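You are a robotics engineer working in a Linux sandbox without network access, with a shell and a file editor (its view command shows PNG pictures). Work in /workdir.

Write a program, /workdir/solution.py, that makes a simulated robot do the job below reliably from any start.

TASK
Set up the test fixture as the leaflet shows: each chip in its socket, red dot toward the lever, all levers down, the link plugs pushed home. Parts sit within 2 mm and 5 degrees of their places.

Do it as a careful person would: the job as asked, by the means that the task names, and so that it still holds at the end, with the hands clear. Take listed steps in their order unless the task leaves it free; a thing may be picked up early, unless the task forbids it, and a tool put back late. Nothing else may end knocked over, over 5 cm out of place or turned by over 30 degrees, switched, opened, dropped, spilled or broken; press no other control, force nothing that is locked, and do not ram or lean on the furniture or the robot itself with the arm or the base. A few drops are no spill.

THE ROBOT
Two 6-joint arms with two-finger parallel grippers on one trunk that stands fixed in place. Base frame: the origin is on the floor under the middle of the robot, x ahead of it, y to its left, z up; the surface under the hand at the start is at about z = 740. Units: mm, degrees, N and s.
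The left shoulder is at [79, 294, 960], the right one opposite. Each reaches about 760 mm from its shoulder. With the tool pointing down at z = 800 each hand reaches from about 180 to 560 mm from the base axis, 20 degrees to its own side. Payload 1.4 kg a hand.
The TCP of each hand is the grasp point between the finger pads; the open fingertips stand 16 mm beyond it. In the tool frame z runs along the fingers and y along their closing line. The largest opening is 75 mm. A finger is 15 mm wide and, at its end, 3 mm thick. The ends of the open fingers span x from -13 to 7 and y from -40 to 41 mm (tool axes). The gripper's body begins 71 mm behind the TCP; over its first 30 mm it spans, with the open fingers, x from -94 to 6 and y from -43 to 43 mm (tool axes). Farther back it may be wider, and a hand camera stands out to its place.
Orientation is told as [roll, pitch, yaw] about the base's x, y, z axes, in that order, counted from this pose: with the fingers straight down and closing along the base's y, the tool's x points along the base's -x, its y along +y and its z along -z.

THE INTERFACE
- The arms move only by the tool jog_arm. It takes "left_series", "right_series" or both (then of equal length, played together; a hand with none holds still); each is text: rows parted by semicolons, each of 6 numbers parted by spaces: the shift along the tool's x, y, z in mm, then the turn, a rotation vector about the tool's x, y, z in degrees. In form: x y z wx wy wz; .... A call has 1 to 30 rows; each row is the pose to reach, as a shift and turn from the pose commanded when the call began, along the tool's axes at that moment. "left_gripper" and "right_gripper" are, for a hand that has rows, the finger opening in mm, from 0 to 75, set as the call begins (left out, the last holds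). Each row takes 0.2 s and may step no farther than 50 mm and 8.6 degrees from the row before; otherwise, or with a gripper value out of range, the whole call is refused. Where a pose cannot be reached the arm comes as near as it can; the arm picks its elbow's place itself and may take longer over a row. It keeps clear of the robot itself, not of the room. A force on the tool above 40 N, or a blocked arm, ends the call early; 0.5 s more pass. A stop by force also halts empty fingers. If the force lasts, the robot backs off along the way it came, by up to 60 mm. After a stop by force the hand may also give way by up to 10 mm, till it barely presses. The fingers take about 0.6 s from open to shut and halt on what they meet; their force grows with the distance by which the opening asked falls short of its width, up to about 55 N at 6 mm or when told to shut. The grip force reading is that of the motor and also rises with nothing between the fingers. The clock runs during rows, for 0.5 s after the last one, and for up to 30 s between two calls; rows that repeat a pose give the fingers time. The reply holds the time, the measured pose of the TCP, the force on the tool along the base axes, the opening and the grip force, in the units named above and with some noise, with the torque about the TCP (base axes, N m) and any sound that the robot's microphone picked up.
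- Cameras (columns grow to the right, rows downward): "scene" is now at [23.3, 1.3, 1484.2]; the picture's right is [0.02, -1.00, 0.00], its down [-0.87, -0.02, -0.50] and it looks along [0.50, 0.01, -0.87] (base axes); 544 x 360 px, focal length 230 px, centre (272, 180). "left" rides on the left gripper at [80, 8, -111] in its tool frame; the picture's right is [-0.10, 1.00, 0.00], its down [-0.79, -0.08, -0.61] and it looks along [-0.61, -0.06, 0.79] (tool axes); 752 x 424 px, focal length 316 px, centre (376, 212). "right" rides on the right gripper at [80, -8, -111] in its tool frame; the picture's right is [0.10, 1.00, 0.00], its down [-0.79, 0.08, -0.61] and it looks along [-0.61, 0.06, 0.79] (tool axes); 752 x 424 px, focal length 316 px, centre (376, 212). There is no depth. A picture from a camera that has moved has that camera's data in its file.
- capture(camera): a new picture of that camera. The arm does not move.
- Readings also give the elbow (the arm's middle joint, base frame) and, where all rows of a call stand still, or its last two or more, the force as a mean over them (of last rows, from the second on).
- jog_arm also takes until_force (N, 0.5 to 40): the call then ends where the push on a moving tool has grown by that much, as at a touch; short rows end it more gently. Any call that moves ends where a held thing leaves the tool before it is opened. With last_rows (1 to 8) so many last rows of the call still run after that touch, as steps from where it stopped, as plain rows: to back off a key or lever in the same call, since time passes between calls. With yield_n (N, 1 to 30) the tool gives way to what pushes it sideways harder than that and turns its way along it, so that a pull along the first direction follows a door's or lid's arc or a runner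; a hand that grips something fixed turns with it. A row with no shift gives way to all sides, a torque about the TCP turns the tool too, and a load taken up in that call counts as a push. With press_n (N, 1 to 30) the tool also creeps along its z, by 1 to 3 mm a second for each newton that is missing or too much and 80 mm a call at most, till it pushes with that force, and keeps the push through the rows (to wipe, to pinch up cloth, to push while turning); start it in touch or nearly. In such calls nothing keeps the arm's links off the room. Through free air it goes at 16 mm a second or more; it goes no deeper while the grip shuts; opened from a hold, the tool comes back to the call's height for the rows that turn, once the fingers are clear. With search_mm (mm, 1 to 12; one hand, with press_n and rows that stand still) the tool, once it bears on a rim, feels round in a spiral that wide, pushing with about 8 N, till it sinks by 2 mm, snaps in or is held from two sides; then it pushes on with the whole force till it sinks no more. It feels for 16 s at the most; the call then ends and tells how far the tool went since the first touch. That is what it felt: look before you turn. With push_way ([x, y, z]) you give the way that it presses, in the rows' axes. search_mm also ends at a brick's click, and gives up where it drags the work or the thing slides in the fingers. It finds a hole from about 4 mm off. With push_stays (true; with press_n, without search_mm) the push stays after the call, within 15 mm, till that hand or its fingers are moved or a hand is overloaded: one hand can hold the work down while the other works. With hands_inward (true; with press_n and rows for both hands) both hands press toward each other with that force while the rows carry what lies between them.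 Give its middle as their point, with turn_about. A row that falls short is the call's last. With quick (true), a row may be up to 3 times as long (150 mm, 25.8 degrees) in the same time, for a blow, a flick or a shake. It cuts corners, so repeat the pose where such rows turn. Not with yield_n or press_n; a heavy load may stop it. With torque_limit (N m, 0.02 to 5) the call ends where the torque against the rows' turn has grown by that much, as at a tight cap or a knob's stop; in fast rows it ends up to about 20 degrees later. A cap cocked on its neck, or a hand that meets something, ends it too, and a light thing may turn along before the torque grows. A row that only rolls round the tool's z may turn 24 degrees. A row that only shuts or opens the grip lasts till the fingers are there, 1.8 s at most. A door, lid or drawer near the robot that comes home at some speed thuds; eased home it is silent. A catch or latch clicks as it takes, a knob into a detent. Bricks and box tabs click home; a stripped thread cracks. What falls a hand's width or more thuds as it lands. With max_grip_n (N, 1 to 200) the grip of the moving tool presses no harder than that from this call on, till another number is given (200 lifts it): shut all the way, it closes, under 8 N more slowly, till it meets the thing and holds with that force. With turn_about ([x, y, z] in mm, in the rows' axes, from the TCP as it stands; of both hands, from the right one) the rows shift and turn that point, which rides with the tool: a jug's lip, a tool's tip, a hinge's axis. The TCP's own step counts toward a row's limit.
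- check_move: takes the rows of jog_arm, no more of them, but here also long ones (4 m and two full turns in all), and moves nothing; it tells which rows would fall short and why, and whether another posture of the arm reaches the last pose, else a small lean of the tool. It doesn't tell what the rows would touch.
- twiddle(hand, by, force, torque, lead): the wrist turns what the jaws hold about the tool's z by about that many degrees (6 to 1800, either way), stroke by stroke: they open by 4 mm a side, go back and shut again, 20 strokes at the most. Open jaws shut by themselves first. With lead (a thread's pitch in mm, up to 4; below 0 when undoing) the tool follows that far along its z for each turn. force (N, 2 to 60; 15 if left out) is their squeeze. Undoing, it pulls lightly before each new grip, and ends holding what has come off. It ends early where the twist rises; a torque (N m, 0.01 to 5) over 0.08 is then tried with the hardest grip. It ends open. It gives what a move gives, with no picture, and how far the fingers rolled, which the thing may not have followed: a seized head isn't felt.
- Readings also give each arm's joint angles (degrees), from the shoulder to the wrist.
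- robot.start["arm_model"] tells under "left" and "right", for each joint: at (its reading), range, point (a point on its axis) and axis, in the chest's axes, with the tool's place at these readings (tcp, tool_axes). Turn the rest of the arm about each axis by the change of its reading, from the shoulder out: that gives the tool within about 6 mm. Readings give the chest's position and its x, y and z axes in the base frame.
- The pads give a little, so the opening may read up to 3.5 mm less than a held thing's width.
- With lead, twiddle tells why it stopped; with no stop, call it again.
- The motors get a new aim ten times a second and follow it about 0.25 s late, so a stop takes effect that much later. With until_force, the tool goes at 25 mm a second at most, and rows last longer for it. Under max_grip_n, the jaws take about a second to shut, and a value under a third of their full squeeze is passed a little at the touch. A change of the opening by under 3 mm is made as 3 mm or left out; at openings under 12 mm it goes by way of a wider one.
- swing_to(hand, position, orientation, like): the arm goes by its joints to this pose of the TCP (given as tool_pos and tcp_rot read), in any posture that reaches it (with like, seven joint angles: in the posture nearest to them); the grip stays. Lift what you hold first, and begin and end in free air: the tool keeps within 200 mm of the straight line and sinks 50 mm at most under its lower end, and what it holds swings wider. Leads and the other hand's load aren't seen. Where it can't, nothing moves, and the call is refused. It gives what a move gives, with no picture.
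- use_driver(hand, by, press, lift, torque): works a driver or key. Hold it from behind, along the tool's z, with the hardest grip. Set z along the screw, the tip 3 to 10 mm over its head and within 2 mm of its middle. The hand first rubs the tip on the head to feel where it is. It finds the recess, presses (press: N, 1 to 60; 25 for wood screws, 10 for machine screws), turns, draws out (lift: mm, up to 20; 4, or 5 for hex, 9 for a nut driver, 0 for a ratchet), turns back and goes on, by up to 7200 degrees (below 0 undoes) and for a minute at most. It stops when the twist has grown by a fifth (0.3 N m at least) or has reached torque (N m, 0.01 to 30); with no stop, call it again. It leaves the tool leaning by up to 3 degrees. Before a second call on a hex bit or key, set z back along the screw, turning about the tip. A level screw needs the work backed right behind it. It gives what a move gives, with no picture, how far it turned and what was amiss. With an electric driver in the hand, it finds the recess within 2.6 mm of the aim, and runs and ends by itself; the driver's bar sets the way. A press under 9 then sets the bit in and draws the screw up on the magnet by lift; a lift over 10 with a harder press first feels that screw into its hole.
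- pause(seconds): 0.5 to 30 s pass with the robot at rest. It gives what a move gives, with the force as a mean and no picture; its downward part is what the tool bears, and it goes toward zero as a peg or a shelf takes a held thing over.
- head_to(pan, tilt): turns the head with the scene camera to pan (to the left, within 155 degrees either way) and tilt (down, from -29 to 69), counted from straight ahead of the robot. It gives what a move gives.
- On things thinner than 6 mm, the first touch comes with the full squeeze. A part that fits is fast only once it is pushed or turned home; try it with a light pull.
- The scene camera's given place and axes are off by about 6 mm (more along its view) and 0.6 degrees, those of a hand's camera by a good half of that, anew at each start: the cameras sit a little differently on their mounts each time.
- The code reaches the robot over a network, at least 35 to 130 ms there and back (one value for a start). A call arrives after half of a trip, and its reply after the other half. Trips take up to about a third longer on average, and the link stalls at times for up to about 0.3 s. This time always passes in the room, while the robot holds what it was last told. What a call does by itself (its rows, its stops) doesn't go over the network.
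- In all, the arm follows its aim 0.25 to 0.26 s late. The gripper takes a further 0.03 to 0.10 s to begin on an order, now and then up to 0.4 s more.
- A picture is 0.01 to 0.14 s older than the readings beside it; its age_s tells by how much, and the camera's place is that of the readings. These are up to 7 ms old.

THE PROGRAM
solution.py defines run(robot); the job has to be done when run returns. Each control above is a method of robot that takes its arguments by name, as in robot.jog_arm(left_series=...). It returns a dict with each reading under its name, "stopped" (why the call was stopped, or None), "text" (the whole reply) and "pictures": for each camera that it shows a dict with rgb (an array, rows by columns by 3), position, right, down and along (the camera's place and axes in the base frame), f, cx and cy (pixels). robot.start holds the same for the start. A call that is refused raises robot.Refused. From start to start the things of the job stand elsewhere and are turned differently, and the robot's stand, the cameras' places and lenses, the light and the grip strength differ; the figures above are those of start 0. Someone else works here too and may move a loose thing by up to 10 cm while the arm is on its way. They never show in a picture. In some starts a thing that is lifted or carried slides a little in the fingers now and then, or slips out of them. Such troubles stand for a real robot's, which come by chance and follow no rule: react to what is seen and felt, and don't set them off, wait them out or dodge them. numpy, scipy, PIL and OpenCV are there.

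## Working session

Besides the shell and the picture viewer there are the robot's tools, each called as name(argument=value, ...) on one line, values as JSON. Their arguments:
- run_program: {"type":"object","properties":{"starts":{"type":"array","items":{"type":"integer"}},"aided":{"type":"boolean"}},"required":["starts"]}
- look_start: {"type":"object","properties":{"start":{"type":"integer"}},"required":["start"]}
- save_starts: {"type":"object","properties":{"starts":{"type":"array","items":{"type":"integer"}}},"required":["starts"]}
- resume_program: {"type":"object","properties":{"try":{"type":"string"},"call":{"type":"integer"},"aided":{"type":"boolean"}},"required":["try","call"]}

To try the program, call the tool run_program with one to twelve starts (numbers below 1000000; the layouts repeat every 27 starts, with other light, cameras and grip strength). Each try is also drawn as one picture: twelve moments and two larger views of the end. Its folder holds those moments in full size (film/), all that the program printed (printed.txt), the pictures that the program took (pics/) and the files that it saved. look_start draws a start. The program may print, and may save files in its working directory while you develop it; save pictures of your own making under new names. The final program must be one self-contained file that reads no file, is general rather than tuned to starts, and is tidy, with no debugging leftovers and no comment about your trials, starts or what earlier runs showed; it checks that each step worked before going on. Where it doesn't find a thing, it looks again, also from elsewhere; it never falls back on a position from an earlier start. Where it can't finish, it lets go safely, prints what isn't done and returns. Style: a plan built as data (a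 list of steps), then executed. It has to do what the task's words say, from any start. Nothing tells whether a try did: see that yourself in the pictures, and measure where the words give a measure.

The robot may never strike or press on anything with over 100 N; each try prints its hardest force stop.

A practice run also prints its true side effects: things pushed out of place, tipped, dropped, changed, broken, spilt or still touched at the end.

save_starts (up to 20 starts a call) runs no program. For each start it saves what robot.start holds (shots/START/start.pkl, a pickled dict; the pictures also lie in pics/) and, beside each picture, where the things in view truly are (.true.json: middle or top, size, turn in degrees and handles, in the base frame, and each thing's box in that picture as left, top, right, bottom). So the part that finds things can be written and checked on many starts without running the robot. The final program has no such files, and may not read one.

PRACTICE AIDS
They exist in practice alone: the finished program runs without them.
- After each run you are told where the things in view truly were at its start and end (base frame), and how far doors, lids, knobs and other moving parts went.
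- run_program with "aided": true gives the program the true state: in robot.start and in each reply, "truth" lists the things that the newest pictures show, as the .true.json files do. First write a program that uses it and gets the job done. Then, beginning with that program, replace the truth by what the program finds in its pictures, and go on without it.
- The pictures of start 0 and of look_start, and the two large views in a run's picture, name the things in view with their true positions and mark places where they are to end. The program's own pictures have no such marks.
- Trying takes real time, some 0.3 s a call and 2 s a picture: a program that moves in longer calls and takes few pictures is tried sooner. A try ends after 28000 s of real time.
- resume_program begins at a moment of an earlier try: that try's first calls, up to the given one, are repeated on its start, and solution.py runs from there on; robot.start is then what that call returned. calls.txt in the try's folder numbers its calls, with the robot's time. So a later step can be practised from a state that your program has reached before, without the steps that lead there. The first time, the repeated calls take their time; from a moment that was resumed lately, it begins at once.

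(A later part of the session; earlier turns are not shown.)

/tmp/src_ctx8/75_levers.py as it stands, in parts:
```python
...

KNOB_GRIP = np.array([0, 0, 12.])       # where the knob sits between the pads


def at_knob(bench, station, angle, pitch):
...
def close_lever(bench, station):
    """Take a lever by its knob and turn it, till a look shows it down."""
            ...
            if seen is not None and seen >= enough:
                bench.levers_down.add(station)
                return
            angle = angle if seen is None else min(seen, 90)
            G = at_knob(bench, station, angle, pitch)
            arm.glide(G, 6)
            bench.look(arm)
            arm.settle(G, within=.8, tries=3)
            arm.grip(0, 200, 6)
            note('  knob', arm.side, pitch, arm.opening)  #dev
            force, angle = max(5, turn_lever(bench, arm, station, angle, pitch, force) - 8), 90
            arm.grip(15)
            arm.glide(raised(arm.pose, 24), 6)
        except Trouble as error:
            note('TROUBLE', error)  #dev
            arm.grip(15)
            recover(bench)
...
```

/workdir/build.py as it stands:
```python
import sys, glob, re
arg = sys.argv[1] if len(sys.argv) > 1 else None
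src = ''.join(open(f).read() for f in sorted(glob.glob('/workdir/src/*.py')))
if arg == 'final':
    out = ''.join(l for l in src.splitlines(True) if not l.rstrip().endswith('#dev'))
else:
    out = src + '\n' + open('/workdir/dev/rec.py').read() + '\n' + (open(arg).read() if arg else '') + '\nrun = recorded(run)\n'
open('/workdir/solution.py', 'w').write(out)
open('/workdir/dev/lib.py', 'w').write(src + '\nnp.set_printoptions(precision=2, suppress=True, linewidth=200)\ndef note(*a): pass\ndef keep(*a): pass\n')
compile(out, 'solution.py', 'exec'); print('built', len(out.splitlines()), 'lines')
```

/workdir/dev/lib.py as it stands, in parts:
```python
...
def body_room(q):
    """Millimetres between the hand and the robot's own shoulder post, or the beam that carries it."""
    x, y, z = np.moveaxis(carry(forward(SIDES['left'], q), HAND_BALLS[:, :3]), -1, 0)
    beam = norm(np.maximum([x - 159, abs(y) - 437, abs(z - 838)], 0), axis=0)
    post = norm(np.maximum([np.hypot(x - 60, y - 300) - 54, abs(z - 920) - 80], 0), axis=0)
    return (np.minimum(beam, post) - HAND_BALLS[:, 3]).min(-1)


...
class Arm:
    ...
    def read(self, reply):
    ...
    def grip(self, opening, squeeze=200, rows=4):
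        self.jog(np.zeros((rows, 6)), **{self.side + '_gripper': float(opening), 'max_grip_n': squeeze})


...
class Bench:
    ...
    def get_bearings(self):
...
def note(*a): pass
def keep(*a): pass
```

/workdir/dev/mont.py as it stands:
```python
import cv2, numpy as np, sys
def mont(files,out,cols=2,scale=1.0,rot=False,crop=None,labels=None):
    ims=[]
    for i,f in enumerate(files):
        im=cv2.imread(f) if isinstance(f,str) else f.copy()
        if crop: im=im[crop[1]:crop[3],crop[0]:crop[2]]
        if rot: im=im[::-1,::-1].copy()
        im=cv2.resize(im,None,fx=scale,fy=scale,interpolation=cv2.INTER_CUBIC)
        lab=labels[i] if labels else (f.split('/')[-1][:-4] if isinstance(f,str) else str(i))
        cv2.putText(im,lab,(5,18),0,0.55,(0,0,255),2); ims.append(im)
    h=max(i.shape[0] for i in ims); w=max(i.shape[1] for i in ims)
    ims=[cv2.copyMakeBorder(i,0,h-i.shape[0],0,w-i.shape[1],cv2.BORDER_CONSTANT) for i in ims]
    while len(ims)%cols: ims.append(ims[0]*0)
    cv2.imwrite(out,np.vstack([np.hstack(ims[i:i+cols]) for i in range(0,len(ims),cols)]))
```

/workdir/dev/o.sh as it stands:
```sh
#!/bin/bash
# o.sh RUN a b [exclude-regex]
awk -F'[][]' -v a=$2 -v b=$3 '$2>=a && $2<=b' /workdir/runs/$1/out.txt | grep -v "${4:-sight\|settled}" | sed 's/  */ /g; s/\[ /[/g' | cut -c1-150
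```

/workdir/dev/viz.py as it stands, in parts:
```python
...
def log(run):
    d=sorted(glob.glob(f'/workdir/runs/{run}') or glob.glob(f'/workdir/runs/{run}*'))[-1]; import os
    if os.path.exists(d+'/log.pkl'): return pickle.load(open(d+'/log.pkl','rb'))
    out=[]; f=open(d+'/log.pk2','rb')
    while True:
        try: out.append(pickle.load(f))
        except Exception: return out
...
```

```bash
cd /workdir && python3 - <<'EOF'
import glob,re
for f in sorted(glob.glob('runs/026*/out.txt')):
    print(f[9:17]); cur=None; seq=[]
    for line in list(open(f))+['[0] STEP end']:
        if 'STEP' in line:
            if cur and seq: print('  ',cur,' '.join(seq[:34]))
            cur=line.split()[3] if 'STEP lever' in line else None; seq=[]; last=0
        elif cur:
            w=line.split()
            if w[1]=='turn':
                a=float(w[3])
                if abs(a-last)>2 : seq.append('%.0f:%.0f'%(float(w[2]),a)); last=a
            elif w[1]=='knob': seq.append(w[2][0]+w[3])
            elif w[1]=='TROUBLE': seq.append('X')
EOF
sed -n 1,40p src/20_kinematics.py
```

```text
start102
   1 l-15 19:5 19:11 19:25 19:56 19:86 19:95
   2 l-15 5:3 23:8 23:12 23:35 23:61 23:86 23:94
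   3 l-15 21:2 23:6 23:21 23:48 23:77 23:94
   4 l-25 21:5 23:32 23:70 23:94
   5 r-15 5:2 19:6 21:26 21:52 21:78 21:89 21:95
   6 r-15 21:11 21:38 21:69 21:88 21:94
start103
   1 r-25 21:5 23:31 23:68 23:96
   2 r-15 19:22 19:57 19:87 19:94
   3 r-15 19:3 21:27 21:59 21:91 21:94
   4 r-15 23:25 23:53 23:72 23:92
   5 r-15 21:7 21:25 21:54 21:78 21:93
   6 r-15 21:7 21:29 21:61 21:83 21:94
start105
   1 l-15 X l-15 5:26 X l-15 5:31 X l-15 5:51 19:53 21:71 21:83 21:95
   2 l-15 21:28 21:63 21:85 21:92
   3 l-15 X l-15 5:2 X l-15 5:5 X l-15 5:10 X l-15 5:20 X l-15 5:38 X
   4 l-15 5:2 17:23 17:46 17:72 17:83 17:96
   5 l-15 21:3 23:27 23:61 23:89 23:94
   6 l-15 21:25 21:60 21:91
start106
   1 l-5 X X X X X X
   2 X X X X X X
   3 X X X X X X
   4 X X X X X X
   5 X X X X X X
   6 X X X X X X
start107
   1 l-15 5:2 21:17 21:41 21:64 21:78 21:95
   2 l-15 5:2 21:5 23:22 23:44 23:71 23:85 23:96
   3 l-15 25:17 25:45 25:75 25:93
   4 l-15 23:7 23:26 23:55 23:86 23:95
   5 l-25 17:4 19:7 21:32 21:70 21:94
   6 r-15 23:8 23:23 X r-15 5:21 X r-15 5:37 23:57 23:76 23:95
start66/
   1 l-15 X l-15 5:28 23:51 23:74 23:91 23:96
   2 l-15 23:2 25:31 25:63 X l-15 27:88 27:91
   3 l-15 5:4 15:11 15:23 15:43 15:64 15:67 17:73 17:78 19:95
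   4 l-15 13:2 19:28 19:67 19:94
   5 l-25 5:3 17:5 19:16 19:32 19:60 19:82 19:98 l-25 11:90
   6 r-15 21:4 23:31 23:65 23:87 23:95
start82/
   1 l-15 17:2 19:23 19:52 19:83 19:94
   2 l-15 21:2 X l-15 5:22 X l-15 5:29 X l-15 5:32 X l-15 5:40 23:61 23:83 23:95
   3 l-15 5:3 19:8 21:27 21:55 21:77 21:94
   4 l-15 19:6 21:27 21:61 21:93
   5 l-25 19:2 21:22 21:54 21:82 21:94
   6 r-15 5:5 19:10 21:25 21:50 21:68 21:86 21:99
start87/
   1 l-15 X l-15 5:4 X l-15 5:21 X l-15 9:23 X l-15 X l-15 5:39 21:42 X
   2 l-15 21:3 23:25 23:59 23:83 23:95
   3 l-15 5:6 13:13 13:20 13:30 13:46 13:69 13:86 13:97
   4 l-15 5:2 17:5 19:24 19:53 19:78 19:95
   5 l-25 23:3 25:25 25:56 25:90 25:94
   6 r-15 9:2 19:4 21:26 21:54 21:81 21:95
start96/
   1 r-15 5:4 13:7 15:20 15:44 15:72 15:76 17:95
   2 r-15 21:23 21:60 21:91 21:94
   3 r-15 19:26 19:59 19:86 19:93
   4 r-15 21:24 21:57 21:84 21:94
   5 r-15 5:-3 21:27 21:62 21:84 21:94
   6 r-15 21:28 21:61 21:82 21:94
start99/
   1 l-15 21:4 23:32 X l-15 5:63 19:66 21:86 21:93
   2 l-15 5:7 13:14 13:22 13:38 13:59 13:76 13:92 13:97
   3 l-15 5:3 21:6 23:26 23:62 23:85 23:93
   4 l-15 21:18 21:51 21:83 21:96
   5 l-15 5:7 15:12 15:20 15:32 15:48 15:50 17:68 19:74 19:92
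   6 r-15 23:7 23:27 23:60 23:84 23:95
# ---------------------------------------------------------------- kinematics of one arm

SIDES = {'left': -1., 'right': 1.}
UPPER, FORE, BEND = 264., np.hypot(60, 245), np.arctan2(60, 245)
LOWEST = np.array([-140, -80, 19, -83, 8, -113.])
HIGHEST = np.array([165, 112, 168, 83, 172, 113.])
HAND_BALLS = np.array([(-35, 0, -71, 82), (70, 0, -118, 49), (-9, 0, 8, 44)])      # middles (tool frame) and radii


def link_frames(s, q):
    """Frames of the six joints and of the TCP; s is the arm's entry in SIDES."""
    frames = [shift(60, -300 * s, 960) @ spin(2, s * q[..., 0])]
    for place, axis, angle in (((20, 0, 0), 1, q[..., 1]), ((0, 0, 264), 1, q[..., 2]), ((-60, 0, 245), 1, q[..., 3]),
                               ((0, 0, 74), 0, s * (q[..., 4] - 90)), ((0, 0, 0), 2, s * q[..., 5])):
        frames.append(frames[-1] @ shift(*place) @ spin(axis, angle))
    return frames + [frames[-1] @ shift(44, 0, 166.25)]


def forward(s, q):
    return link_frames(s, q)[-1]


def backward(s, G):
    """Joint angles for TCP pose(s); beyond reach the elbow angle falls below its limit."""
    R = G[..., :3, :3]
    wrist = G[..., :3, 3] - 44 * R[..., 0] - 166.25 * R[..., 2] - [60, -300 * s, 960]
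    azimuth = np.arctan2(wrist[..., 1], wrist[..., 0])
    A = spin(2, -np.degrees(azimuth))[..., :3, :3] @ R
    pitch = np.arctan2(A[..., 0, 2], A[..., 2, 2]) % (2 * np.pi)
    across = A[..., 0, :] * np.cos(pitch)[..., None] - A[..., 2, :] * np.sin(pitch)[..., None]
    out = np.hypot(wrist[..., 0], wrist[..., 1]) - 20 - 74 * np.sin(pitch)
    up = wrist[..., 2] - 74 * np.cos(pitch)
    bend = np.arccos(np.clip((out ** 2 + up ** 2 - UPPER ** 2 - FORE ** 2) / (2 * UPPER * FORE), -1, 1))
    lean = np.arctan2(out, up) - np.arctan2(FORE * np.sin(bend), UPPER + FORE * np.cos(bend))
    return np.degrees(np.stack([s * azimuth, lean, bend + BEND, pitch - lean - bend - BEND,
                                np.arccos(np.clip(s * A[..., 1, 2], -1, 1)),
                                s * np.arctan2(-across[..., 1], across[..., 0])], -1))


def gravity_torques(s, q):
```

```bash
cd /workdir && dev/o.sh 026_start106 270 302 'zzz' | head -40; cat dev/jl.py; python3 dev/jl.py 026_start106 284 300; sed -n 40,70p src/20_kinematics.py; ls exp
```

```text
[270] sight left 0.99 420 [-2.41 0.45 0.5 -0.1 -0.46 -0.13] 0.61
[272] sight left 0.96 406 [0.82 -1.41 0.48 -0.08 0.03 0.17] 0.65
[272] seated 0.94 131 [-0. 0.26 0.13 -0.66 -0.15 -0.09] [np.True_, np.True_]
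[272] STEP lever 1 down
[274] sight left 0.99 491 [0.17 -0.65 -0.18 -0.01 0.14 0.09] 0.62
[274] lever 0 0.0 0.89 0.27
[276] sight left 0.98 424 [-0.44 1.03 0.4 -0.01 0. -0.22] 0.71
[278] settled 2 [0.17 0.31 0.58 0.24 0.05 -0.36]
[279] knob left -5 5.9
[281] sight left 0.98 413 [-3.19 0.65 0.41 -0.22 -0.64 -0.08] 0.77
[281] turn 5.0 -0.04 [0.01 -0.06 21.74] [3.4 1.6 -1.6] True None
[283] sight left 0.98 414 [-0.54 0.16 0.3 -0.04 -0.11 0.05] 0.8
[283] turn 7.0 -0.02 [0.01 -0.07 21.73] [4.8 5.1 -1.6] True None
[285] sight left 0.98 413 [-0.9 0.49 0.05 -0.12 -0.16 -0.06] 0.82
[285] turn 9.0 -0.03 [0.01 -0.08 21.7 ] [6.5 7.1 -1.3] True None
[287] sight left 0.98 411 [-0.64 0.36 0.06 -0.09 -0.18 -0.03] 0.83
[287] turn 11.0 0.0 [-0. -0.08 21.67] [5.2 7.8 -1.3] True None
[289] sight left 0.98 411 [-0.57 0.06 -0.01 -0.09 -0.13 0.13] 0.82
[289] turn 13.0 0.13 [-0.05 -0.09 21.68] [8.8 10.3 -3. ] True None
[291] sight left 0.97 409 [-1.84 0.12 0.14 -0.06 -0.24 -0.12] 0.84
[291] turn 15.0 0.29 [-0.11 -0.08 21.68] [8.7 9.2 -4.3] True None
[292] TROUBLE the left arm was stopped: it cannot get there
[295] TROUBLE the left arm cannot reach that far
[296] TROUBLE the left arm cannot reach that far
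[297] TROUBLE the left arm cannot reach that far
[298] TROUBLE the left arm cannot reach that far
[299] TROUBLE the left arm cannot reach that far
[300] STEP lever 2 down
[300] TROUBLE the left arm cannot reach that far
[301] TROUBLE the left arm cannot reach that far
[302] TROUBLE the left arm cannot reach that far
import sys; sys.path.insert(0,'/workdir/dev')
from viz import *
run,a,b=sys.argv[1],int(sys.argv[2]),int(sys.argv[3]); cmd={}
for l in log(run):
    if l[1]!='call': continue
    n,_,name,kw,d=l
    if name=='swing_to':
        side=kw['hand']; cmd[side]=forward(SIDES[side],np.delete(kw['like'],2))
    elif name=='jog_arm':
        side='left' if 'left_series' in kw else 'right'; r=np.array([[float(x) for x in row.split()] for row in kw[side+'_series'].split(';')])
        cmd[side]=cmd[side]@pose(r[-1,:3],r[-1,3:])
        q=np.delete(d[side+'_joint angles'],2); c=backward(SIDES[side],cmd[side])
        if d['stopped']: cmd[side]=forward(SIDES[side],q)
        if a<=n<=b: print(n,side[0],len(r),'cmd',c,'lag',c-q,'pos',d[side+'_tool_pos'],'F',d[side+'_ft_force'],d['stopped'] or '')
284 l 4 cmd [-18.53  10.75 136.1   47.69  87.98  24.36] lag [ 0.87  0.45  2.1  11.59 -3.62 -0.44] pos [269.3, 358.8, 815.4] F [6.5, 7.1, -1.3] 
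286 l 4 cmd [-18.29  10.85 136.63  50.3   86.91  24.38] lag [ 1.01  0.55  2.63 14.   -4.49 -0.42] pos [269.1, 358.1, 815.4] F [5.2, 7.8, -1.3] 
288 l 4 cmd [-18.09  11.01 137.08  52.97  85.87  24.39] lag [ 1.21  0.71  3.08 16.67 -5.43 -0.51] pos [268.7, 357.6, 815.4] F [8.8, 10.3, -3.0] 
290 l 4 cmd [-17.95  11.11 137.62  55.55  84.82  24.48] lag [ 1.25  0.91  3.42 19.15 -6.38 -0.42] pos [267.4, 356.2, 815.5] F [8.7, 9.2, -4.3] 
292 l 4 cmd [-17.67  11.1  138.3   58.25  83.77  24.49] lag [ 1.53  0.9   4.   21.75 -7.43 -0.51] pos [266.8, 356.0, 814.9] F [8.4, 11.9, -3.9] 
293 l 4 cmd [-17.67  11.1  138.3   58.25  83.77  24.49] lag [ 0.33  0.3   0.5   2.95 -1.33 -0.51] pos [179.8, 304.5, 839.8] F [-0.6, 0.7, 0.1] 
294 l 10 cmd [-18.13   1.61 129.37  76.72  83.98  24.08] lag [-0.13 -9.19 -8.43 21.52 -1.22 -0.92] pos [179.7, 304.9, 839.6] F [-0.2, 0.9, -0.3] stopped in row 1 (left hand): the arm was blocked (arm near the robot's body); the commanded pose is now the measured one
296 l 4 cmd [-18.01  10.83 137.85  55.2   85.23  24.99] lag [ 0.09  0.03  0.05  0.    0.03 -0.01] pos [179.7, 305.0, 839.6] F [-0.3, -0.1, -0.9] 
297 l 4 cmd [-18.01  10.83 137.85  55.2   85.23  24.99] lag [ 0.09  0.03  0.05  0.    0.03 -0.01] pos [179.7, 305.0, 839.6] F [0.0, 0.4, -0.2] 
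298 l 4 cmd [-18.01  10.83 137.85  55.2   85.23  24.99] lag [ 0.09  0.03  0.05  0.    0.03 -0.01] pos [179.7, 305.0, 839.6] F [0.0, 0.1, -0.2] 
299 l 4 cmd [-18.01  10.83 137.85  55.2   85.23  24.99] lag [ 0.09  0.03  0.05  0.    0.03 -0.01] pos [179.7, 305.0, 839.6] F [-0.5, -1.2, -0.3] 
300 l 4 cmd [-18.01  10.83 137.85  55.2   85.23  24.99] lag [ 0.09  0.03  0.05  0.    0.03 -0.01] pos [179.7, 305.0, 839.6] F [0.3, 0.4, 0.2] 
def gravity_torques(s, q):
    """Torque (N m) of the arm's own weight about each joint."""
    frames = link_frames(s, q)
    axes = [s * frames[0][..., :3, 2], frames[1][..., :3, 1], frames[2][..., :3, 1], frames[3][..., :3, 1],
            s * frames[4][..., :3, 0], s * frames[5][..., :3, 2]]
    links = ((0, (0, 0, 0)), (1.47, (0, 0, 132)), (.98, (-50, 0, 120)), (.47, (0, 0, 50)), (.4, (0, 0, 10)),
             (.7, (0, 0, 70)))
    torques, mass, moment = [], 0, 0
    for frame, axis, (kg, middle) in list(zip(frames, axes, links))[::-1]:
        mass, moment = mass + kg, moment + kg * (frame @ np.r_[middle, 1])[..., :3]
        lever = moment - mass * frame[..., :3, 3]
        torques.append(9.81e-3 * (axis[..., 1] * lever[..., 0] - axis[..., 0] * lever[..., 1]))
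    return np.stack(torques[::-1], -1)


def body_room(q):
    """Millimetres between the hand and the robot's own shoulder post, or the beam that carries it."""
    x, y, z = np.moveaxis(carry(forward(SIDES['left'], q), HAND_BALLS[:, :3]), -1, 0)
    beam = norm(np.maximum([x - 159, abs(y) - 437, abs(z - 838)], 0), axis=0)
    post = norm(np.maximum([np.hypot(x - 60, y - 300) - 54, abs(z - 920) - 80], 0), axis=0)
    return (np.minimum(beam, post) - HAND_BALLS[:, 3]).min(-1)


def joint_room(q):
    """Degrees left to the nearest joint limit, or about as many to the robot's body."""
    return np.minimum(np.minimum(q - LOWEST, HIGHEST - q).min(-1), body_room(q) / 2)


a0.py
c1.py
e1.py
e2.py
e3.py
e4.py
e5.py
e6.py
h1.py
l1.py
l2.py
p1.py
p2.py
p3.py
r1.py
```

```bash
cd /workdir && cat exp/l2.py; cat > dev/lv.py <<'EOF'
import glob,sys
for f in sorted(glob.glob(f'/workdir/runs/{sys.argv[1]}*/out.txt')):
    print(f[18:-8]); cur=None; seq=[]
    for line in list(open(f))+['[0] STEP end']:
        if 'STEP' in line:
            if cur and seq: print('  ',cur,' '.join(seq[:34]))
            cur=' '.join(line.split()[3:5]) if 'STEP lever' in line else None; seq=[]; last=0
        elif cur:
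            w=line.split()
            if w[1]=='turn':
                a=float(w[3])
                if abs(a-last)>2 : seq.append('%.0f:%.0f'%(float(w[2]),a)); last=a
            elif w[1]=='knob': seq.append(w[2][0]+w[3])
            elif w[1]=='lever': seq.append('(%s)'%w[3].split('.')[0])
            elif w[1]=='TROUBLE': seq.append('X')
EOF
python3 dev/lv.py 024; python3 - <<'EOF'
import sys; sys.path.insert(0,'/workdir/dev')
from lib import *
for q in ([-17.95,11.11,137.62,55.55,84.82,24.48],[-17.67,11.1,138.3,58.25,83.77,24.49],[-18.01,10.83,137.85,55.2,85.23,24.99],[-18.13,1.61,129.37,76.72,83.98,24.08]): print(body_room(np.array(q)))
EOF
```

```text
def probe(b):
    arm = b.arms[0]; rng = np.random.default_rng(0); out = []
    q0 = np.array([-30., -5, 100, 70, 90, 0]); arm.swing(q0)
    Q = rng.uniform([-100, -30, 105, -30, 55, -110], [65, 50, 168, 80, 125, 110], (60000, 6))
    G = forward(arm.s, Q)
    Q = Q[(G[:, 2, 3] > 748) & (G[:, 2, 3] < 900) & (G[:, 2, 2] < -.72) & (G[:, 0, 3] > 60) & (G[:, 0, 3] < 330)][:420]
    for q in Q:
        mid = np.r_[q[0], q0[1:4], q[4:]]
        path = np.vstack([np.linspace(q0, mid, 4)[1:], np.linspace(mid, q, 5)[1:]])
        rows = parts(inv(forward(arm.s, q0)) @ forward(arm.s, path))
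        try:
            r = b.robot.check_move(left_series='; '.join(' '.join(f'{v:.3f}' for v in row) for row in rows))
            out.append((q, r['text']))
        except b.robot.Refused as e:
            out.append((q, 'REFUSED ' + str(e)))
    pickle.dump(out, open('probe.pkl', 'wb')); arm.swing(PARKED)
def run(robot):
    b = Bench(robot); b.get_bearings(); keep('fixture', b.fixture)
    if heading(b.fixture) > 30:
        return probe(b)
    for k in (2, 3, 5):
        note('STEP', k); close_lever(b, k)
start54
start55
start76
start79
-18.94285972782064
-32.66587903945627
-18.60298535933417
15.906648115839772
```

```bash
cd /workdir && grep -h 'turn\|knob' runs/024_start54/out.txt | awk '{printf "%s:%s ", $3, $4}' | cut -c1-900; echo; python3 - <<'EOF'
import sys; sys.path.insert(0,'/workdir/dev')
from viz import *
for l in log('026_start106'):
    if l[1]=='call' and l[0] in (292,293,295): print(l[0],l[2],l[4]['text'][:420].replace('\n',' | '),'\n')
EOF
```

```text
right:-15 5.0:3.89 7.0:3.91 9.0:3.93 11.0:3.97 13.0:4.02 15.0:4.14 17.0:4.27 19.0:5.48 21.0:21.39 21.0:29.46 21.0:49.95 21.0:75.34 21.0:79.53 21.0:81.03 23.0:95.38 23.0:95.4 23.0:95.39 right:-15 5.0:-0.28 7.0:-0.2 9.0:-0.12 11.0:-0.03 13.0:0.08 15.0:0.2 17.0:0.35 19.0:6.5 19.0:27.28 19.0:55.67 19.0:83.63 19.0:92.3 19.0:92.28 21.0:92.3 right:-15 5.0:-0.43 7.0:-0.44 9.0:-0.42 11.0:-0.38 13.0:-0.27 15.0:-0.22 17.0:-0.16 19.0:0.05 21.0:7.5 21.0:33.59 21.0:59.99 21.0:80.52 21.0:94.02 21.0:94.02 21.0:94.04 

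292 jog_arm time: 480.1 | left_tool_pos: [266.8, 356.0, 814.9] | left_tcp_rot: [1.5, 0.4, 44.1] | left_ft_force: [8.4, 11.9, -3.9] | left_ft_torque: [0.18, -0.35, 0.01] | left_grip_width: 5.9 | left_gripper_force: 60.1 | left_joint angles: [-19.2, 10.2, 0.0, 134.3, 36.5, 91.2, 25.0] | left_elbow: [123.2, 321.9, 1220.1] | left hand out of reach, approached as far as the arm can: row 1 (row 1: the arm would meet the robot's body; short by 5.0 mm an 

293 jog_arm time: 481.6 | left_tool_pos: [179.8, 304.5, 839.8] | left_tcp_rot: [6.3, 23.6, 45.4] | left_ft_force: [-0.6, 0.7, 0.1] | left_mean force: [0.13, 1.71, -0.04] | left_ft_torque: [0.03, -0.05, 0.01] | left_grip_width: 14.8 | left_gripper_force: 0.2 | left_joint angles: [-18.0, 10.8, 0.0, 137.8, 55.3, 85.1, 25.0] | left_elbow: [126.0, 321.1, 1219.1] | right_tool_pos: [301.1, -412.3, 1018.1] | right_tcp_rot: [0.0, -15.2, -25.0] | right_ft_force: 

295 swing_to time: 483.1 | left_tool_pos: [179.7, 305.0, 839.6] | left_tcp_rot: [6.4, 23.5, 45.5] | left_ft_force: [0.1, -1.0, -0.9] | left_ft_torque: [0.02, -0.03, 0.04] | left_grip_width: 14.8 | left_gripper_force: 0.0 | left_joint angles: [-18.1, 10.8, 0.0, 137.8, 55.2, 85.2, 25.0] | left_elbow: [126.0, 322.1, 1219.0] | right_tool_pos: [301.1, -412.3, 1018.1] | right_tcp_rot: [0.0, -15.2, -25.0] | right_ft_force: [-0.7, 0.1, 0.0] | right_ft_torque: [ 
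```

```bash
cd /workdir && python3 - <<'EOF'
def sub(f,a,b,n=1):
    s=open(f).read(); assert s.count(a)>=1,(f,a); open(f,'w').write(s.replace(a,b) if n==0 else s.replace(a,b,n))
sub('src/75_levers.py','arm.grip(0, 200, 6)','arm.grip(0, KNOB_SQUEEZE, 6)')
sub('src/75_levers.py','''# where the knob sits between the pads
''','''# where the knob sits between the pads
KNOB_SQUEEZE = 20       # a harder grip would brake the knob as it turns between them
''')
EOF
cat > exp/l3.py <<'EOF'
def run(robot):
    global KNOB_SQUEEZE
    b = Bench(robot); b.get_bearings(); keep('fixture', b.fixture)
    for k, KNOB_SQUEEZE in enumerate((30, 22, 16, 12, 9, 16)):
        note('STEP lever', k, KNOB_SQUEEZE)
        try: close_lever(b, k)
        except Trouble as t: print(k, t)
EOF
python3 build.py exp/l3.py
```

```text
built 1861 lines
```

run_program(starts=[87,105,107])

```text
start 87: the program ran to its end; ended at 272 s after 234 calls; force stops 0; side effects: none; picture: runs/027_start87/film.png
truly, at the start (base frame, mm): white chip middle [564.0, 300.0, 755.0], turned -123.0 degrees; purple chip middle [523.0, 384.0, 755.0], turned 57.0 degrees; grey chip middle [538.0, 260.0, 755.0], turned -123.0 degrees; purple chip middle [471.0, 304.0, 755.0], turned -123.0 degrees; white chip middle [497.0, 344.0, 755.0], turned 57.0 degrees; grey chip middle [590.0, 340.0, 755.0], turned -123.0 degrees; red link plug middle [599.0, -365.0, 746.0], turned 26.0 degrees; yellow link plug middle [329.0, -3.0, 746.0], turned -132.0 degrees; blue link plug middle [691.0, -138.0, 746.0], turned 174.0 degrees; white link plug middle [439.0, -350.0, 746.0], turned -179.0 degrees; plug holder middle [490.0, -250.0, 751.0], turned -90.0 degrees; chip rest middle [531.0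, 322.0, 748.0], turned -123.0 degrees; socket one lever middle [454.0, 169.0, 801.0], turned to 0.0 degrees (shut 90.0, open 0.0); socket six lever middle [454.0, -81.0, 801.0], turned to 0.0 degrees (shut 90.0, open 0.0)
truly, at the end (base frame, mm): white chip middle [564.0, 300.0, 755.0], turned -123.0 degrees; purple chip middle [523.0, 384.0, 755.0], turned 57.0 degrees; grey chip middle [538.0, 260.0, 755.0], turned -123.0 degrees; purple chip middle [471.0, 304.0, 755.0], turned -123.0 degrees; white chip middle [497.0, 344.0, 755.0], turned 57.0 degrees; grey chip middle [590.0, 340.0, 755.0], turned -123.0 degrees; red link plug middle [599.0, -365.0, 746.0], turned 26.0 degrees; yellow link plug middle [329.0, -3.0, 746.0], turned -132.0 degrees; white link plug middle [439.0, -350.0, 746.0], turned -179.0 degrees; socket six lever middle [434.0, -81.0, 781.0], turned to 90.0 degrees (shut 90.0, open 0.0); socket five lever middle [434.0, -31.0, 781.0], turned to 90.0 degrees (shut 90.0, open 0.0); socket four lever middle [434.0, 19.0, 781.0], turned to 90.0 degrees (shut 90.0, open 0.0); socket three lever middle [434.0, 69.0, 781.0], turned to 90.0 degrees (shut 90.0, open 0.0); plug holder middle [490.0, -250.0, 751.0], turned -90.0 degrees; socket two lever middle [434.0, 119.0, 781.0], turned to 90.0 degrees (shut 90.0, open 0.0); socket one lever middle [434.0, 169.0, 781.0], turned to 90.0 degrees (shut 90.0, open 0.0)
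truly, parts that move: socket one lever turns from 90 (shut) to 0 (open) degrees: 0 at the start, 0 to 90 on the way, 90 at the end; socket six lever turns from 90 (shut) to 0 (open) degrees: 0 at the start, 0 to 90 on the way, 90 at the end; socket two lever turns from 90 (shut) to 0 (open) degrees: 0 at the start, 0 to 90 on the way, 90 at the end; socket three lever turns from 90 (shut) to 0 (open) degrees: 0 at the start, 0 to 90 on the way, 90 at the end; socket four lever turns from 90 (shut) to 0 (open) degrees: 0 at the start, 0 to 90 on the way, 90 at the end; socket five lever turns from 90 (shut) to 0 (open) degrees: 0 at the start, 0 to 90 on the way, 90 at the end

start 105: the program ran to its end; ended at 268 s after 227 calls; force stops 0; side effects: none; picture: runs/027_start105/film.png
truly, at the start (base frame, mm): white chip middle [499.0, 463.0, 755.0], turned -86.0 degrees; purple chip middle [415.0, 505.0, 755.0], turned 94.0 degrees; grey chip middle [502.0, 415.0, 755.0], turned -86.0 degrees; purple chip middle [423.0, 409.0, 755.0], turned -86.0 degrees; white chip middle [419.0, 457.0, 755.0], turned 94.0 degrees; grey chip middle [495.0, 511.0, 755.0], turned -86.0 degrees; red link plug middle [475.0, -243.0, 746.0], turned 38.0 degrees; yellow link plug middle [366.0, -83.0, 746.0], turned 81.0 degrees; blue link plug middle [622.0, -102.0, 746.0], turned -110.0 degrees; white link plug middle [648.0, 53.0, 746.0], turned -14.0 degrees; chip rest middle [459.0, 460.0, 748.0], turned -86.0 degrees; plug holder middle [490.0, -150.0, 751.0], turned -90.0 degrees; socket two lever middle [454.0, 219.0, 801.0], turned to 0.0 degrees (shut 90.0, open 0.0)
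truly, at the end (base frame, mm): purple chip middle [415.0, 505.0, 755.0], turned 94.0 degrees; red link plug middle [475.0, -243.0, 746.0], turned 38.0 degrees; yellow link plug middle [366.0, -83.0, 746.0], turned 81.0 degrees; blue link plug middle [622.0, -102.0, 746.0], turned -110.0 degrees; socket six lever middle [434.0, 19.0, 781.0], turned to 90.0 degrees (shut 90.0, open 0.0); socket five lever middle [434.0, 69.0, 782.0], turned to 86.9 degrees (shut 90.0, open 0.0); socket four lever middle [434.0, 119.0, 781.0], turned to 90.0 degrees (shut 90.0, open 0.0); socket three lever middle [434.0, 169.0, 782.0], turned to 88.4 degrees (shut 90.0, open 0.0); plug holder middle [490.0, -150.0, 751.0], turned -90.0 degrees; socket two lever middle [434.0, 219.0, 781.0], turned to 90.0 degrees (shut 90.0, open 0.0); leaflet middle [801.0, 39.0, 873.0], turned -87.0 degrees
truly, parts that move: socket two lever turns from 90 (shut) to 0 (open) degrees: 0 at the start, 0 to 90 on the way, 90 at the end; socket three lever turns from 90 (shut) to 0 (open) degrees: 0 at the start, 0 to 88.5 on the way, 88.4 at the end; socket four lever turns from 90 (shut) to 0 (open) degrees: 0 at the start, 0 to 90 on the way, 90 at the end; socket five lever turns from 90 (shut) to 0 (open) degrees: 0 at the start, 0 to 86.9 on the way, 86.9 at the end; socket six lever turns from 90 (shut) to 0 (open) degrees: 0 at the start, 0 to 90 on the way, 90 at the end; socket one lever turns from 90 (shut) to 0 (open) degrees: 0 at the start, 0 to 90 on the way, 90 at the end

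start 107: the program ran to its end; ended at 293 s after 258 calls; force stops 0; side effects: none; picture: runs/027_start107/film.png
truly, at the start (base frame, mm): white chip middle [641.0, 285.0, 755.0], turned -83.0 degrees; purple chip middle [555.0, 323.0, 755.0], turned 97.0 degrees; grey chip middle [647.0, 238.0, 755.0], turned -83.0 degrees; purple chip middle [568.0, 228.0, 755.0], turned -83.0 degrees; white chip middle [561.0, 275.0, 755.0], turned 97.0 degrees; grey chip middle [635.0, 333.0, 755.0], turned -83.0 degrees; red link plug middle [403.0, -379.0, 746.0], turned 172.0 degrees; yellow link plug middle [658.0, -29.0, 746.0], turned -38.0 degrees; blue link plug middle [634.0, -196.0, 746.0], turned 44.0 degrees; white link plug middle [322.0, -45.0, 746.0], turned -80.0 degrees; socket six lever middle [454.0, -131.0, 801.0], turned to 0.0 degrees (shut 90.0, open 0.0); socket five lever middle [454.0, -81.0, 801.0], turned to 0.0 degrees (shut 90.0, open 0.0); socket four lever middle [454.0, -31.0, 801.0], turned to 0.0 degrees (shut 90.0, open 0.0); socket three lever middle [454.0, 19.0, 801.0], turned to 0.0 degrees (shut 90.0, open 0.0); socket two lever middle [454.0, 69.0, 801.0], turned to 0.0 degrees (shut 90.0, open 0.0); socket one lever middle [454.0, 119.0, 801.0], turned to 0.0 degrees (shut 90.0, open 0.0)
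truly, at the end (base frame, mm): white chip middle [641.0, 285.0, 755.0], turned -83.0 degrees; purple chip middle [555.0, 323.0, 755.0], turned 97.0 degrees; grey chip middle [647.0, 238.0, 755.0], turned -83.0 degrees; purple chip middle [568.0, 228.0, 755.0], turned -83.0 degrees; white chip middle [561.0, 275.0, 755.0], turned 97.0 degrees; grey chip middle [635.0, 333.0, 755.0], turned -83.0 degrees; red link plug middle [403.0, -379.0, 746.0], turned 172.0 degrees; yellow link plug middle [658.0, -29.0, 746.0], turned -38.0 degrees; blue link plug middle [634.0, -196.0, 746.0], turned 44.0 degrees; white link plug middle [322.0, -45.0, 746.0], turned -80.0 degrees; socket six lever middle [434.0, -131.0, 781.0], turned to 90.0 degrees (shut 90.0, open 0.0); socket five lever middle [434.0, -81.0, 782.0], turned to 88.3 degrees (shut 90.0, open 0.0); socket four lever middle [434.0, -31.0, 781.0], turned to 90.0 degrees (shut 90.0, open 0.0); socket three lever middle [434.0, 19.0, 781.0], turned to 90.0 degrees (shut 90.0, open 0.0); plug holder middle [490.0, -300.0, 751.0], turned -90.0 degrees; socket two lever middle [434.0, 69.0, 781.0], turned to 89.8 degrees (shut 90.0, open 0.0)
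truly, parts that move: socket six lever turns from 90 (shut) to 0 (open) degrees: 0 at the start, 0 to 90 on the way, 90 at the end; socket five lever turns from 90 (shut) to 0 (open) degrees: 0 at the start, 0 to 88.3 on the way, 88.3 at the end; socket four lever turns from 90 (shut) to 0 (open) degrees: 0 at the start, 0 to 90 on the way, 90 at the end; socket three lever turns from 90 (shut) to 0 (open) degrees: 0 at the start, 0 to 90 on the way, 90 at the end; socket two lever turns from 90 (shut) to 0 (open) degrees: 0 at the start, 0 to 89.8 on the way, 89.8 at the end; socket one lever turns from 90 (shut) to 0 (open) degrees: 0 at the start, 0 to 90 on the way, 90 at the end
```

```bash
cd /workdir && python3 dev/lv.py 027; awk '/STEP lever 4/,/STEP lever 5/' runs/027_start105/out.txt | grep -v 'sight' | sed 's/  */ /g; s/\[ /[/g' | cut -c1-100
```

```text
start105
   0 30 (0) l-15 13:4 15:26 15:54 15:77 15:92 15:95 (90)
   1 22 (0) l-15 5:2 11:20 11:49 11:74 11:87 11:93 (90)
   2 16 (0) l-15 5:5 13:17 13:35 13:56 13:75 13:92 13:97 (89)
   3 12 (0) l-15 9:16 9:44 9:75 9:93 9:95 (90)
   4 9 (0) l-15 9:2 11:19 11:49 11:85 11:97 (86) l-15 5:90 (88)
   5 16 (0) l-15 9:5 11:26 11:59 11:90 11:94 (91)
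start107
   0 30 (0) l-15 15:3 17:18 17:43 17:72 17:90 17:95 (91)
   1 22 (0) l-15 5:3 19:13 19:21 19:36 19:59 19:72 19:80 19:89 19:97 (91)
   2 16 (0) l-15 5:-2 17:9 17:28 17:48 17:71 17:85 17:92 (91)
   3 12 (0) l-15 5:3 15:5 17:23 17:50 17:78 17:92 (91)
   4 9 (0) l-25 13:15 13:33 13:56 13:78 13:96 (89)
   5 16 (0) r-15 17:6 17:13 17:22 17:51 17:81 17:97 17:99 (91)
start87
   0 30 (0) l-15 5:3 15:9 15:19 15:34 15:58 15:74 15:88 15:95 (90)
   1 22 (0) l-15 13:4 15:23 15:52 15:80 15:94 (91)
   2 16 (0) l-15 7:2 9:15 9:39 9:69 9:91 9:94 (91)
   3 12 (0) l-15 11:8 11:21 11:40 11:65 11:86 11:94 11:96 (91)
   4 9 (0) l-25 15:14 15:28 15:55 15:83 15:95 (91)
   5 16 (0) r-15 15:9 15:25 15:45 15:67 15:84 15:94 (91)
[153] STEP lever 4 9
[155] lever 4 0.0 0.86 0.25
[159] settled 2 [-0.13 0.46 0.64 -0.04 0.09 -0.29]
[160] knob left -15 6.5
[162] turn 5.0 -0.1 [0.03 0. 20.46] [5.2 -0.4 0.1] True None
[164] turn 7.0 -0.02 [0.01 0.01 20.44] [6.6 0.2 -0.5] True None
[166] turn 9.0 2.35 [-0.84 0.01 20.44] [8.3 0.5 0.2] True None
[168] turn 11.0 19.37 [-6.99 0.02 19.89] [12.7 -2.7 -0.3] True None
[170] turn 11.0 49.24 [-17.78 0.09 15.32] [8.3 -0.4 -0.3] True None
[172] turn 11.0 84.75 [-29.19 0.06 2.68] [9.8 -1.5 3.2] True None
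[174] turn 11.0 97.41 [-31. 0.04 -4.03] [3.4 0.1 9.8] True None
[176] turn 11.0 97.4 [-31.03 0.05 -4.03] [3.2 0.6 11.1] True None
[178] turn 11.0 97.41 [-31.02 0.08 -4.03] [2.3 -1.1 11.3] True None
[183] lever 4 86.0 0.76 0.28
[188] settled 3 [0.09 0.11 1.12 0.17 -0.19 -0.3 ]
[189] knob left -15 6.5
[191] turn 5 89.72 [-22.9 0.03 0.11] [1.1 -1.4 4.7] True None
[193] turn 7 89.93 [-22.9 0.05 0.03] [1.3 0.3 7.2] True None
[195] turn 9 91.47 [-22.96 0.03 -0.59] [1.6 0.5 9.1] True None
[201] lever 4 88.0 0.77 0.25
[201] STEP lever 5 16
```

```bash
cd /workdir && wc -l src/*.py && cat src/75_levers.py
```

```text
   87 src/10_geometry.py
   67 src/20_kinematics.py
  203 src/30_vision.py
   97 src/35_shapes.py
  155 src/37_things.py
  242 src/40_arm.py
  320 src/50_bench.py
  337 src/60_handling.py
   61 src/70_chips.py
   87 src/75_levers.py
  105 src/80_plugs.py
   45 src/90_plan.py
 1806 total
# ---------------------------------------------------------------- levers
# Lever frame: the pivot, z along the lever.

KNOB_OUT, KNOB_RADIUS, KNOB_STRETCH = 22.3, 3.6, 2.4


def lever_at(bench, station, angle):
    return bench.fixture @ shift(-56, STATIONS[station] + 13.5, 7.4) @ spin(1, -angle)


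def knob_shape(eye):
    ray = unit(np.array([0, 0, KNOB_OUT]) - eye)
    across, a = unit(np.cross(ray, [0, 0, 1.])), (np.arange(16)[:, None] + .5) * np.pi / 8
    outward = np.cos(a) * across + np.sin(a) * np.cross(ray, across)
    points = KNOB_RADIUS * outward + (KNOB_OUT + KNOB_STRETCH * np.sign(outward[:, 2:])) * [0, 0, 1]
    return np.c_[points, np.cross(outward, ray), np.tile(unit(np.array([1, .3, .6])), (16, 1))]


def lever_angle(bench, view, station):
    """How far a lever has been turned down, or None where the view doesn't show it."""
    angles = np.arange(-2, 96, 1.)
    poses = lever_at(bench, station, angles)
    outlines = np.array([np.c_[carry(X, rows[:, :3]), rows[:, 3:6] @ X[:3, :3].T, rows[:, 6:]]
                         for X in poses for rows in [knob_shape((inv(X) @ view.camera)[:3, 3])]]).reshape(-1, 9)
    target, inward, weight, _ = trace(view, np.eye(4), outlines, 2)
    miss = ((view.pixels(outlines[:, :3]) - target) * inward).sum(1)
    scores = (weight * np.exp(-miss ** 2) * view.sees(outlines[:, :3])).reshape(len(angles), -1).mean(1)
    note('  lever', station, angles[scores.argmax()], scores.max(), np.sort(scores[abs(angles - angles[scores.argmax()]) > 8])[-1])  #dev
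    return angles[scores.argmax()] if scores.max() > .4 else None


KNOB_GRIP = np.array([0, 0, 12.])       # where the knob sits between the pads
KNOB_SQUEEZE = 20       # a harder grip would brake the knob as it turns between them


def at_knob(bench, station, angle, pitch):
    knob = carry(lever_at(bench, station, angle), [(0, 0, KNOB_OUT)])[0]
    return level(*knob, heading(bench.fixture)) @ spin(1, pitch) @ DOWN @ shift(*-KNOB_GRIP)


def turn_lever(bench, arm, station, angle, pitch, force):
    """Bear on the gripped knob, harder whenever it sticks; gives the last force. The push trails the
    knob's way, so that it eases as the lever turns and the springy arm cannot slam it down."""
    at_stop = 0
    while at_stop < 3 and force < 34 and arm.opening > 3:
        arm.lean(at_knob(bench, station, angle, pitch), -force * lever_at(bench, station, angle - 15)[:3, 0], KNOB_GRIP, 2)
        view = bench.look(arm, True)
        knob = carry(inv(lever_at(bench, station, 0)) @ arm.pose, [KNOB_GRIP])[0]
        now = np.degrees(np.arctan2(-knob[0], knob[2]))
        note('  turn', force, now, knob, arm.force, view.placed, true_lever(bench, station))  #dev
        force += 2 * (now < angle + 4)
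        at_stop += now > 87
        angle = float(np.clip(now, angle, 90))
    arm.lean(arm.pose, np.zeros(3), KNOB_GRIP, 4)
    return force


def close_lever(bench, station):
    """Take a lever by its knob and turn it, till a look shows it down."""
    options = [(float(strain(arm, np.array([at_knob(bench, station, a, pitch) for a in (0, 90)])).max()) + abs(pitch + 15) / 15, arm, pitch)
               for arm in bench.arms for pitch in (-5, -15, -25, -35)]
    _, arm, pitch = min(options, key=lambda option: option[0] + option[1].parked)
    angle, force = 0., 5.
    for enough in (89, 89, 88, 87, 87, 87):
        try:
            bench.travel(arm, raised(at_knob(bench, station, 90 * (angle > 45), pitch), 24 + 20 * (angle > 45)), 18)
            seen = lever_angle(bench, bench.look(arm), station)
            if seen is not None and seen >= enough:
                bench.levers_down.add(station)
                return
            angle = angle if seen is None else min(seen, 90)
            G = at_knob(bench, station, angle, pitch)
            arm.glide(G, 6)
            bench.look(arm)
            arm.settle(G, within=.8, tries=3)
            arm.grip(0, KNOB_SQUEEZE, 6)
            note('  knob', arm.side, pitch, arm.opening)  #dev
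            force, angle = max(5, turn_lever(bench, arm, station, angle, pitch, force) - 8), 90
            arm.grip(15)
            arm.glide(raised(arm.pose, 24), 6)
        except Trouble as error:
            note('TROUBLE', error)  #dev
            arm.grip(15)
            recover(bench)
    raise Trouble(f'lever {station + 1} does not stay down')
```

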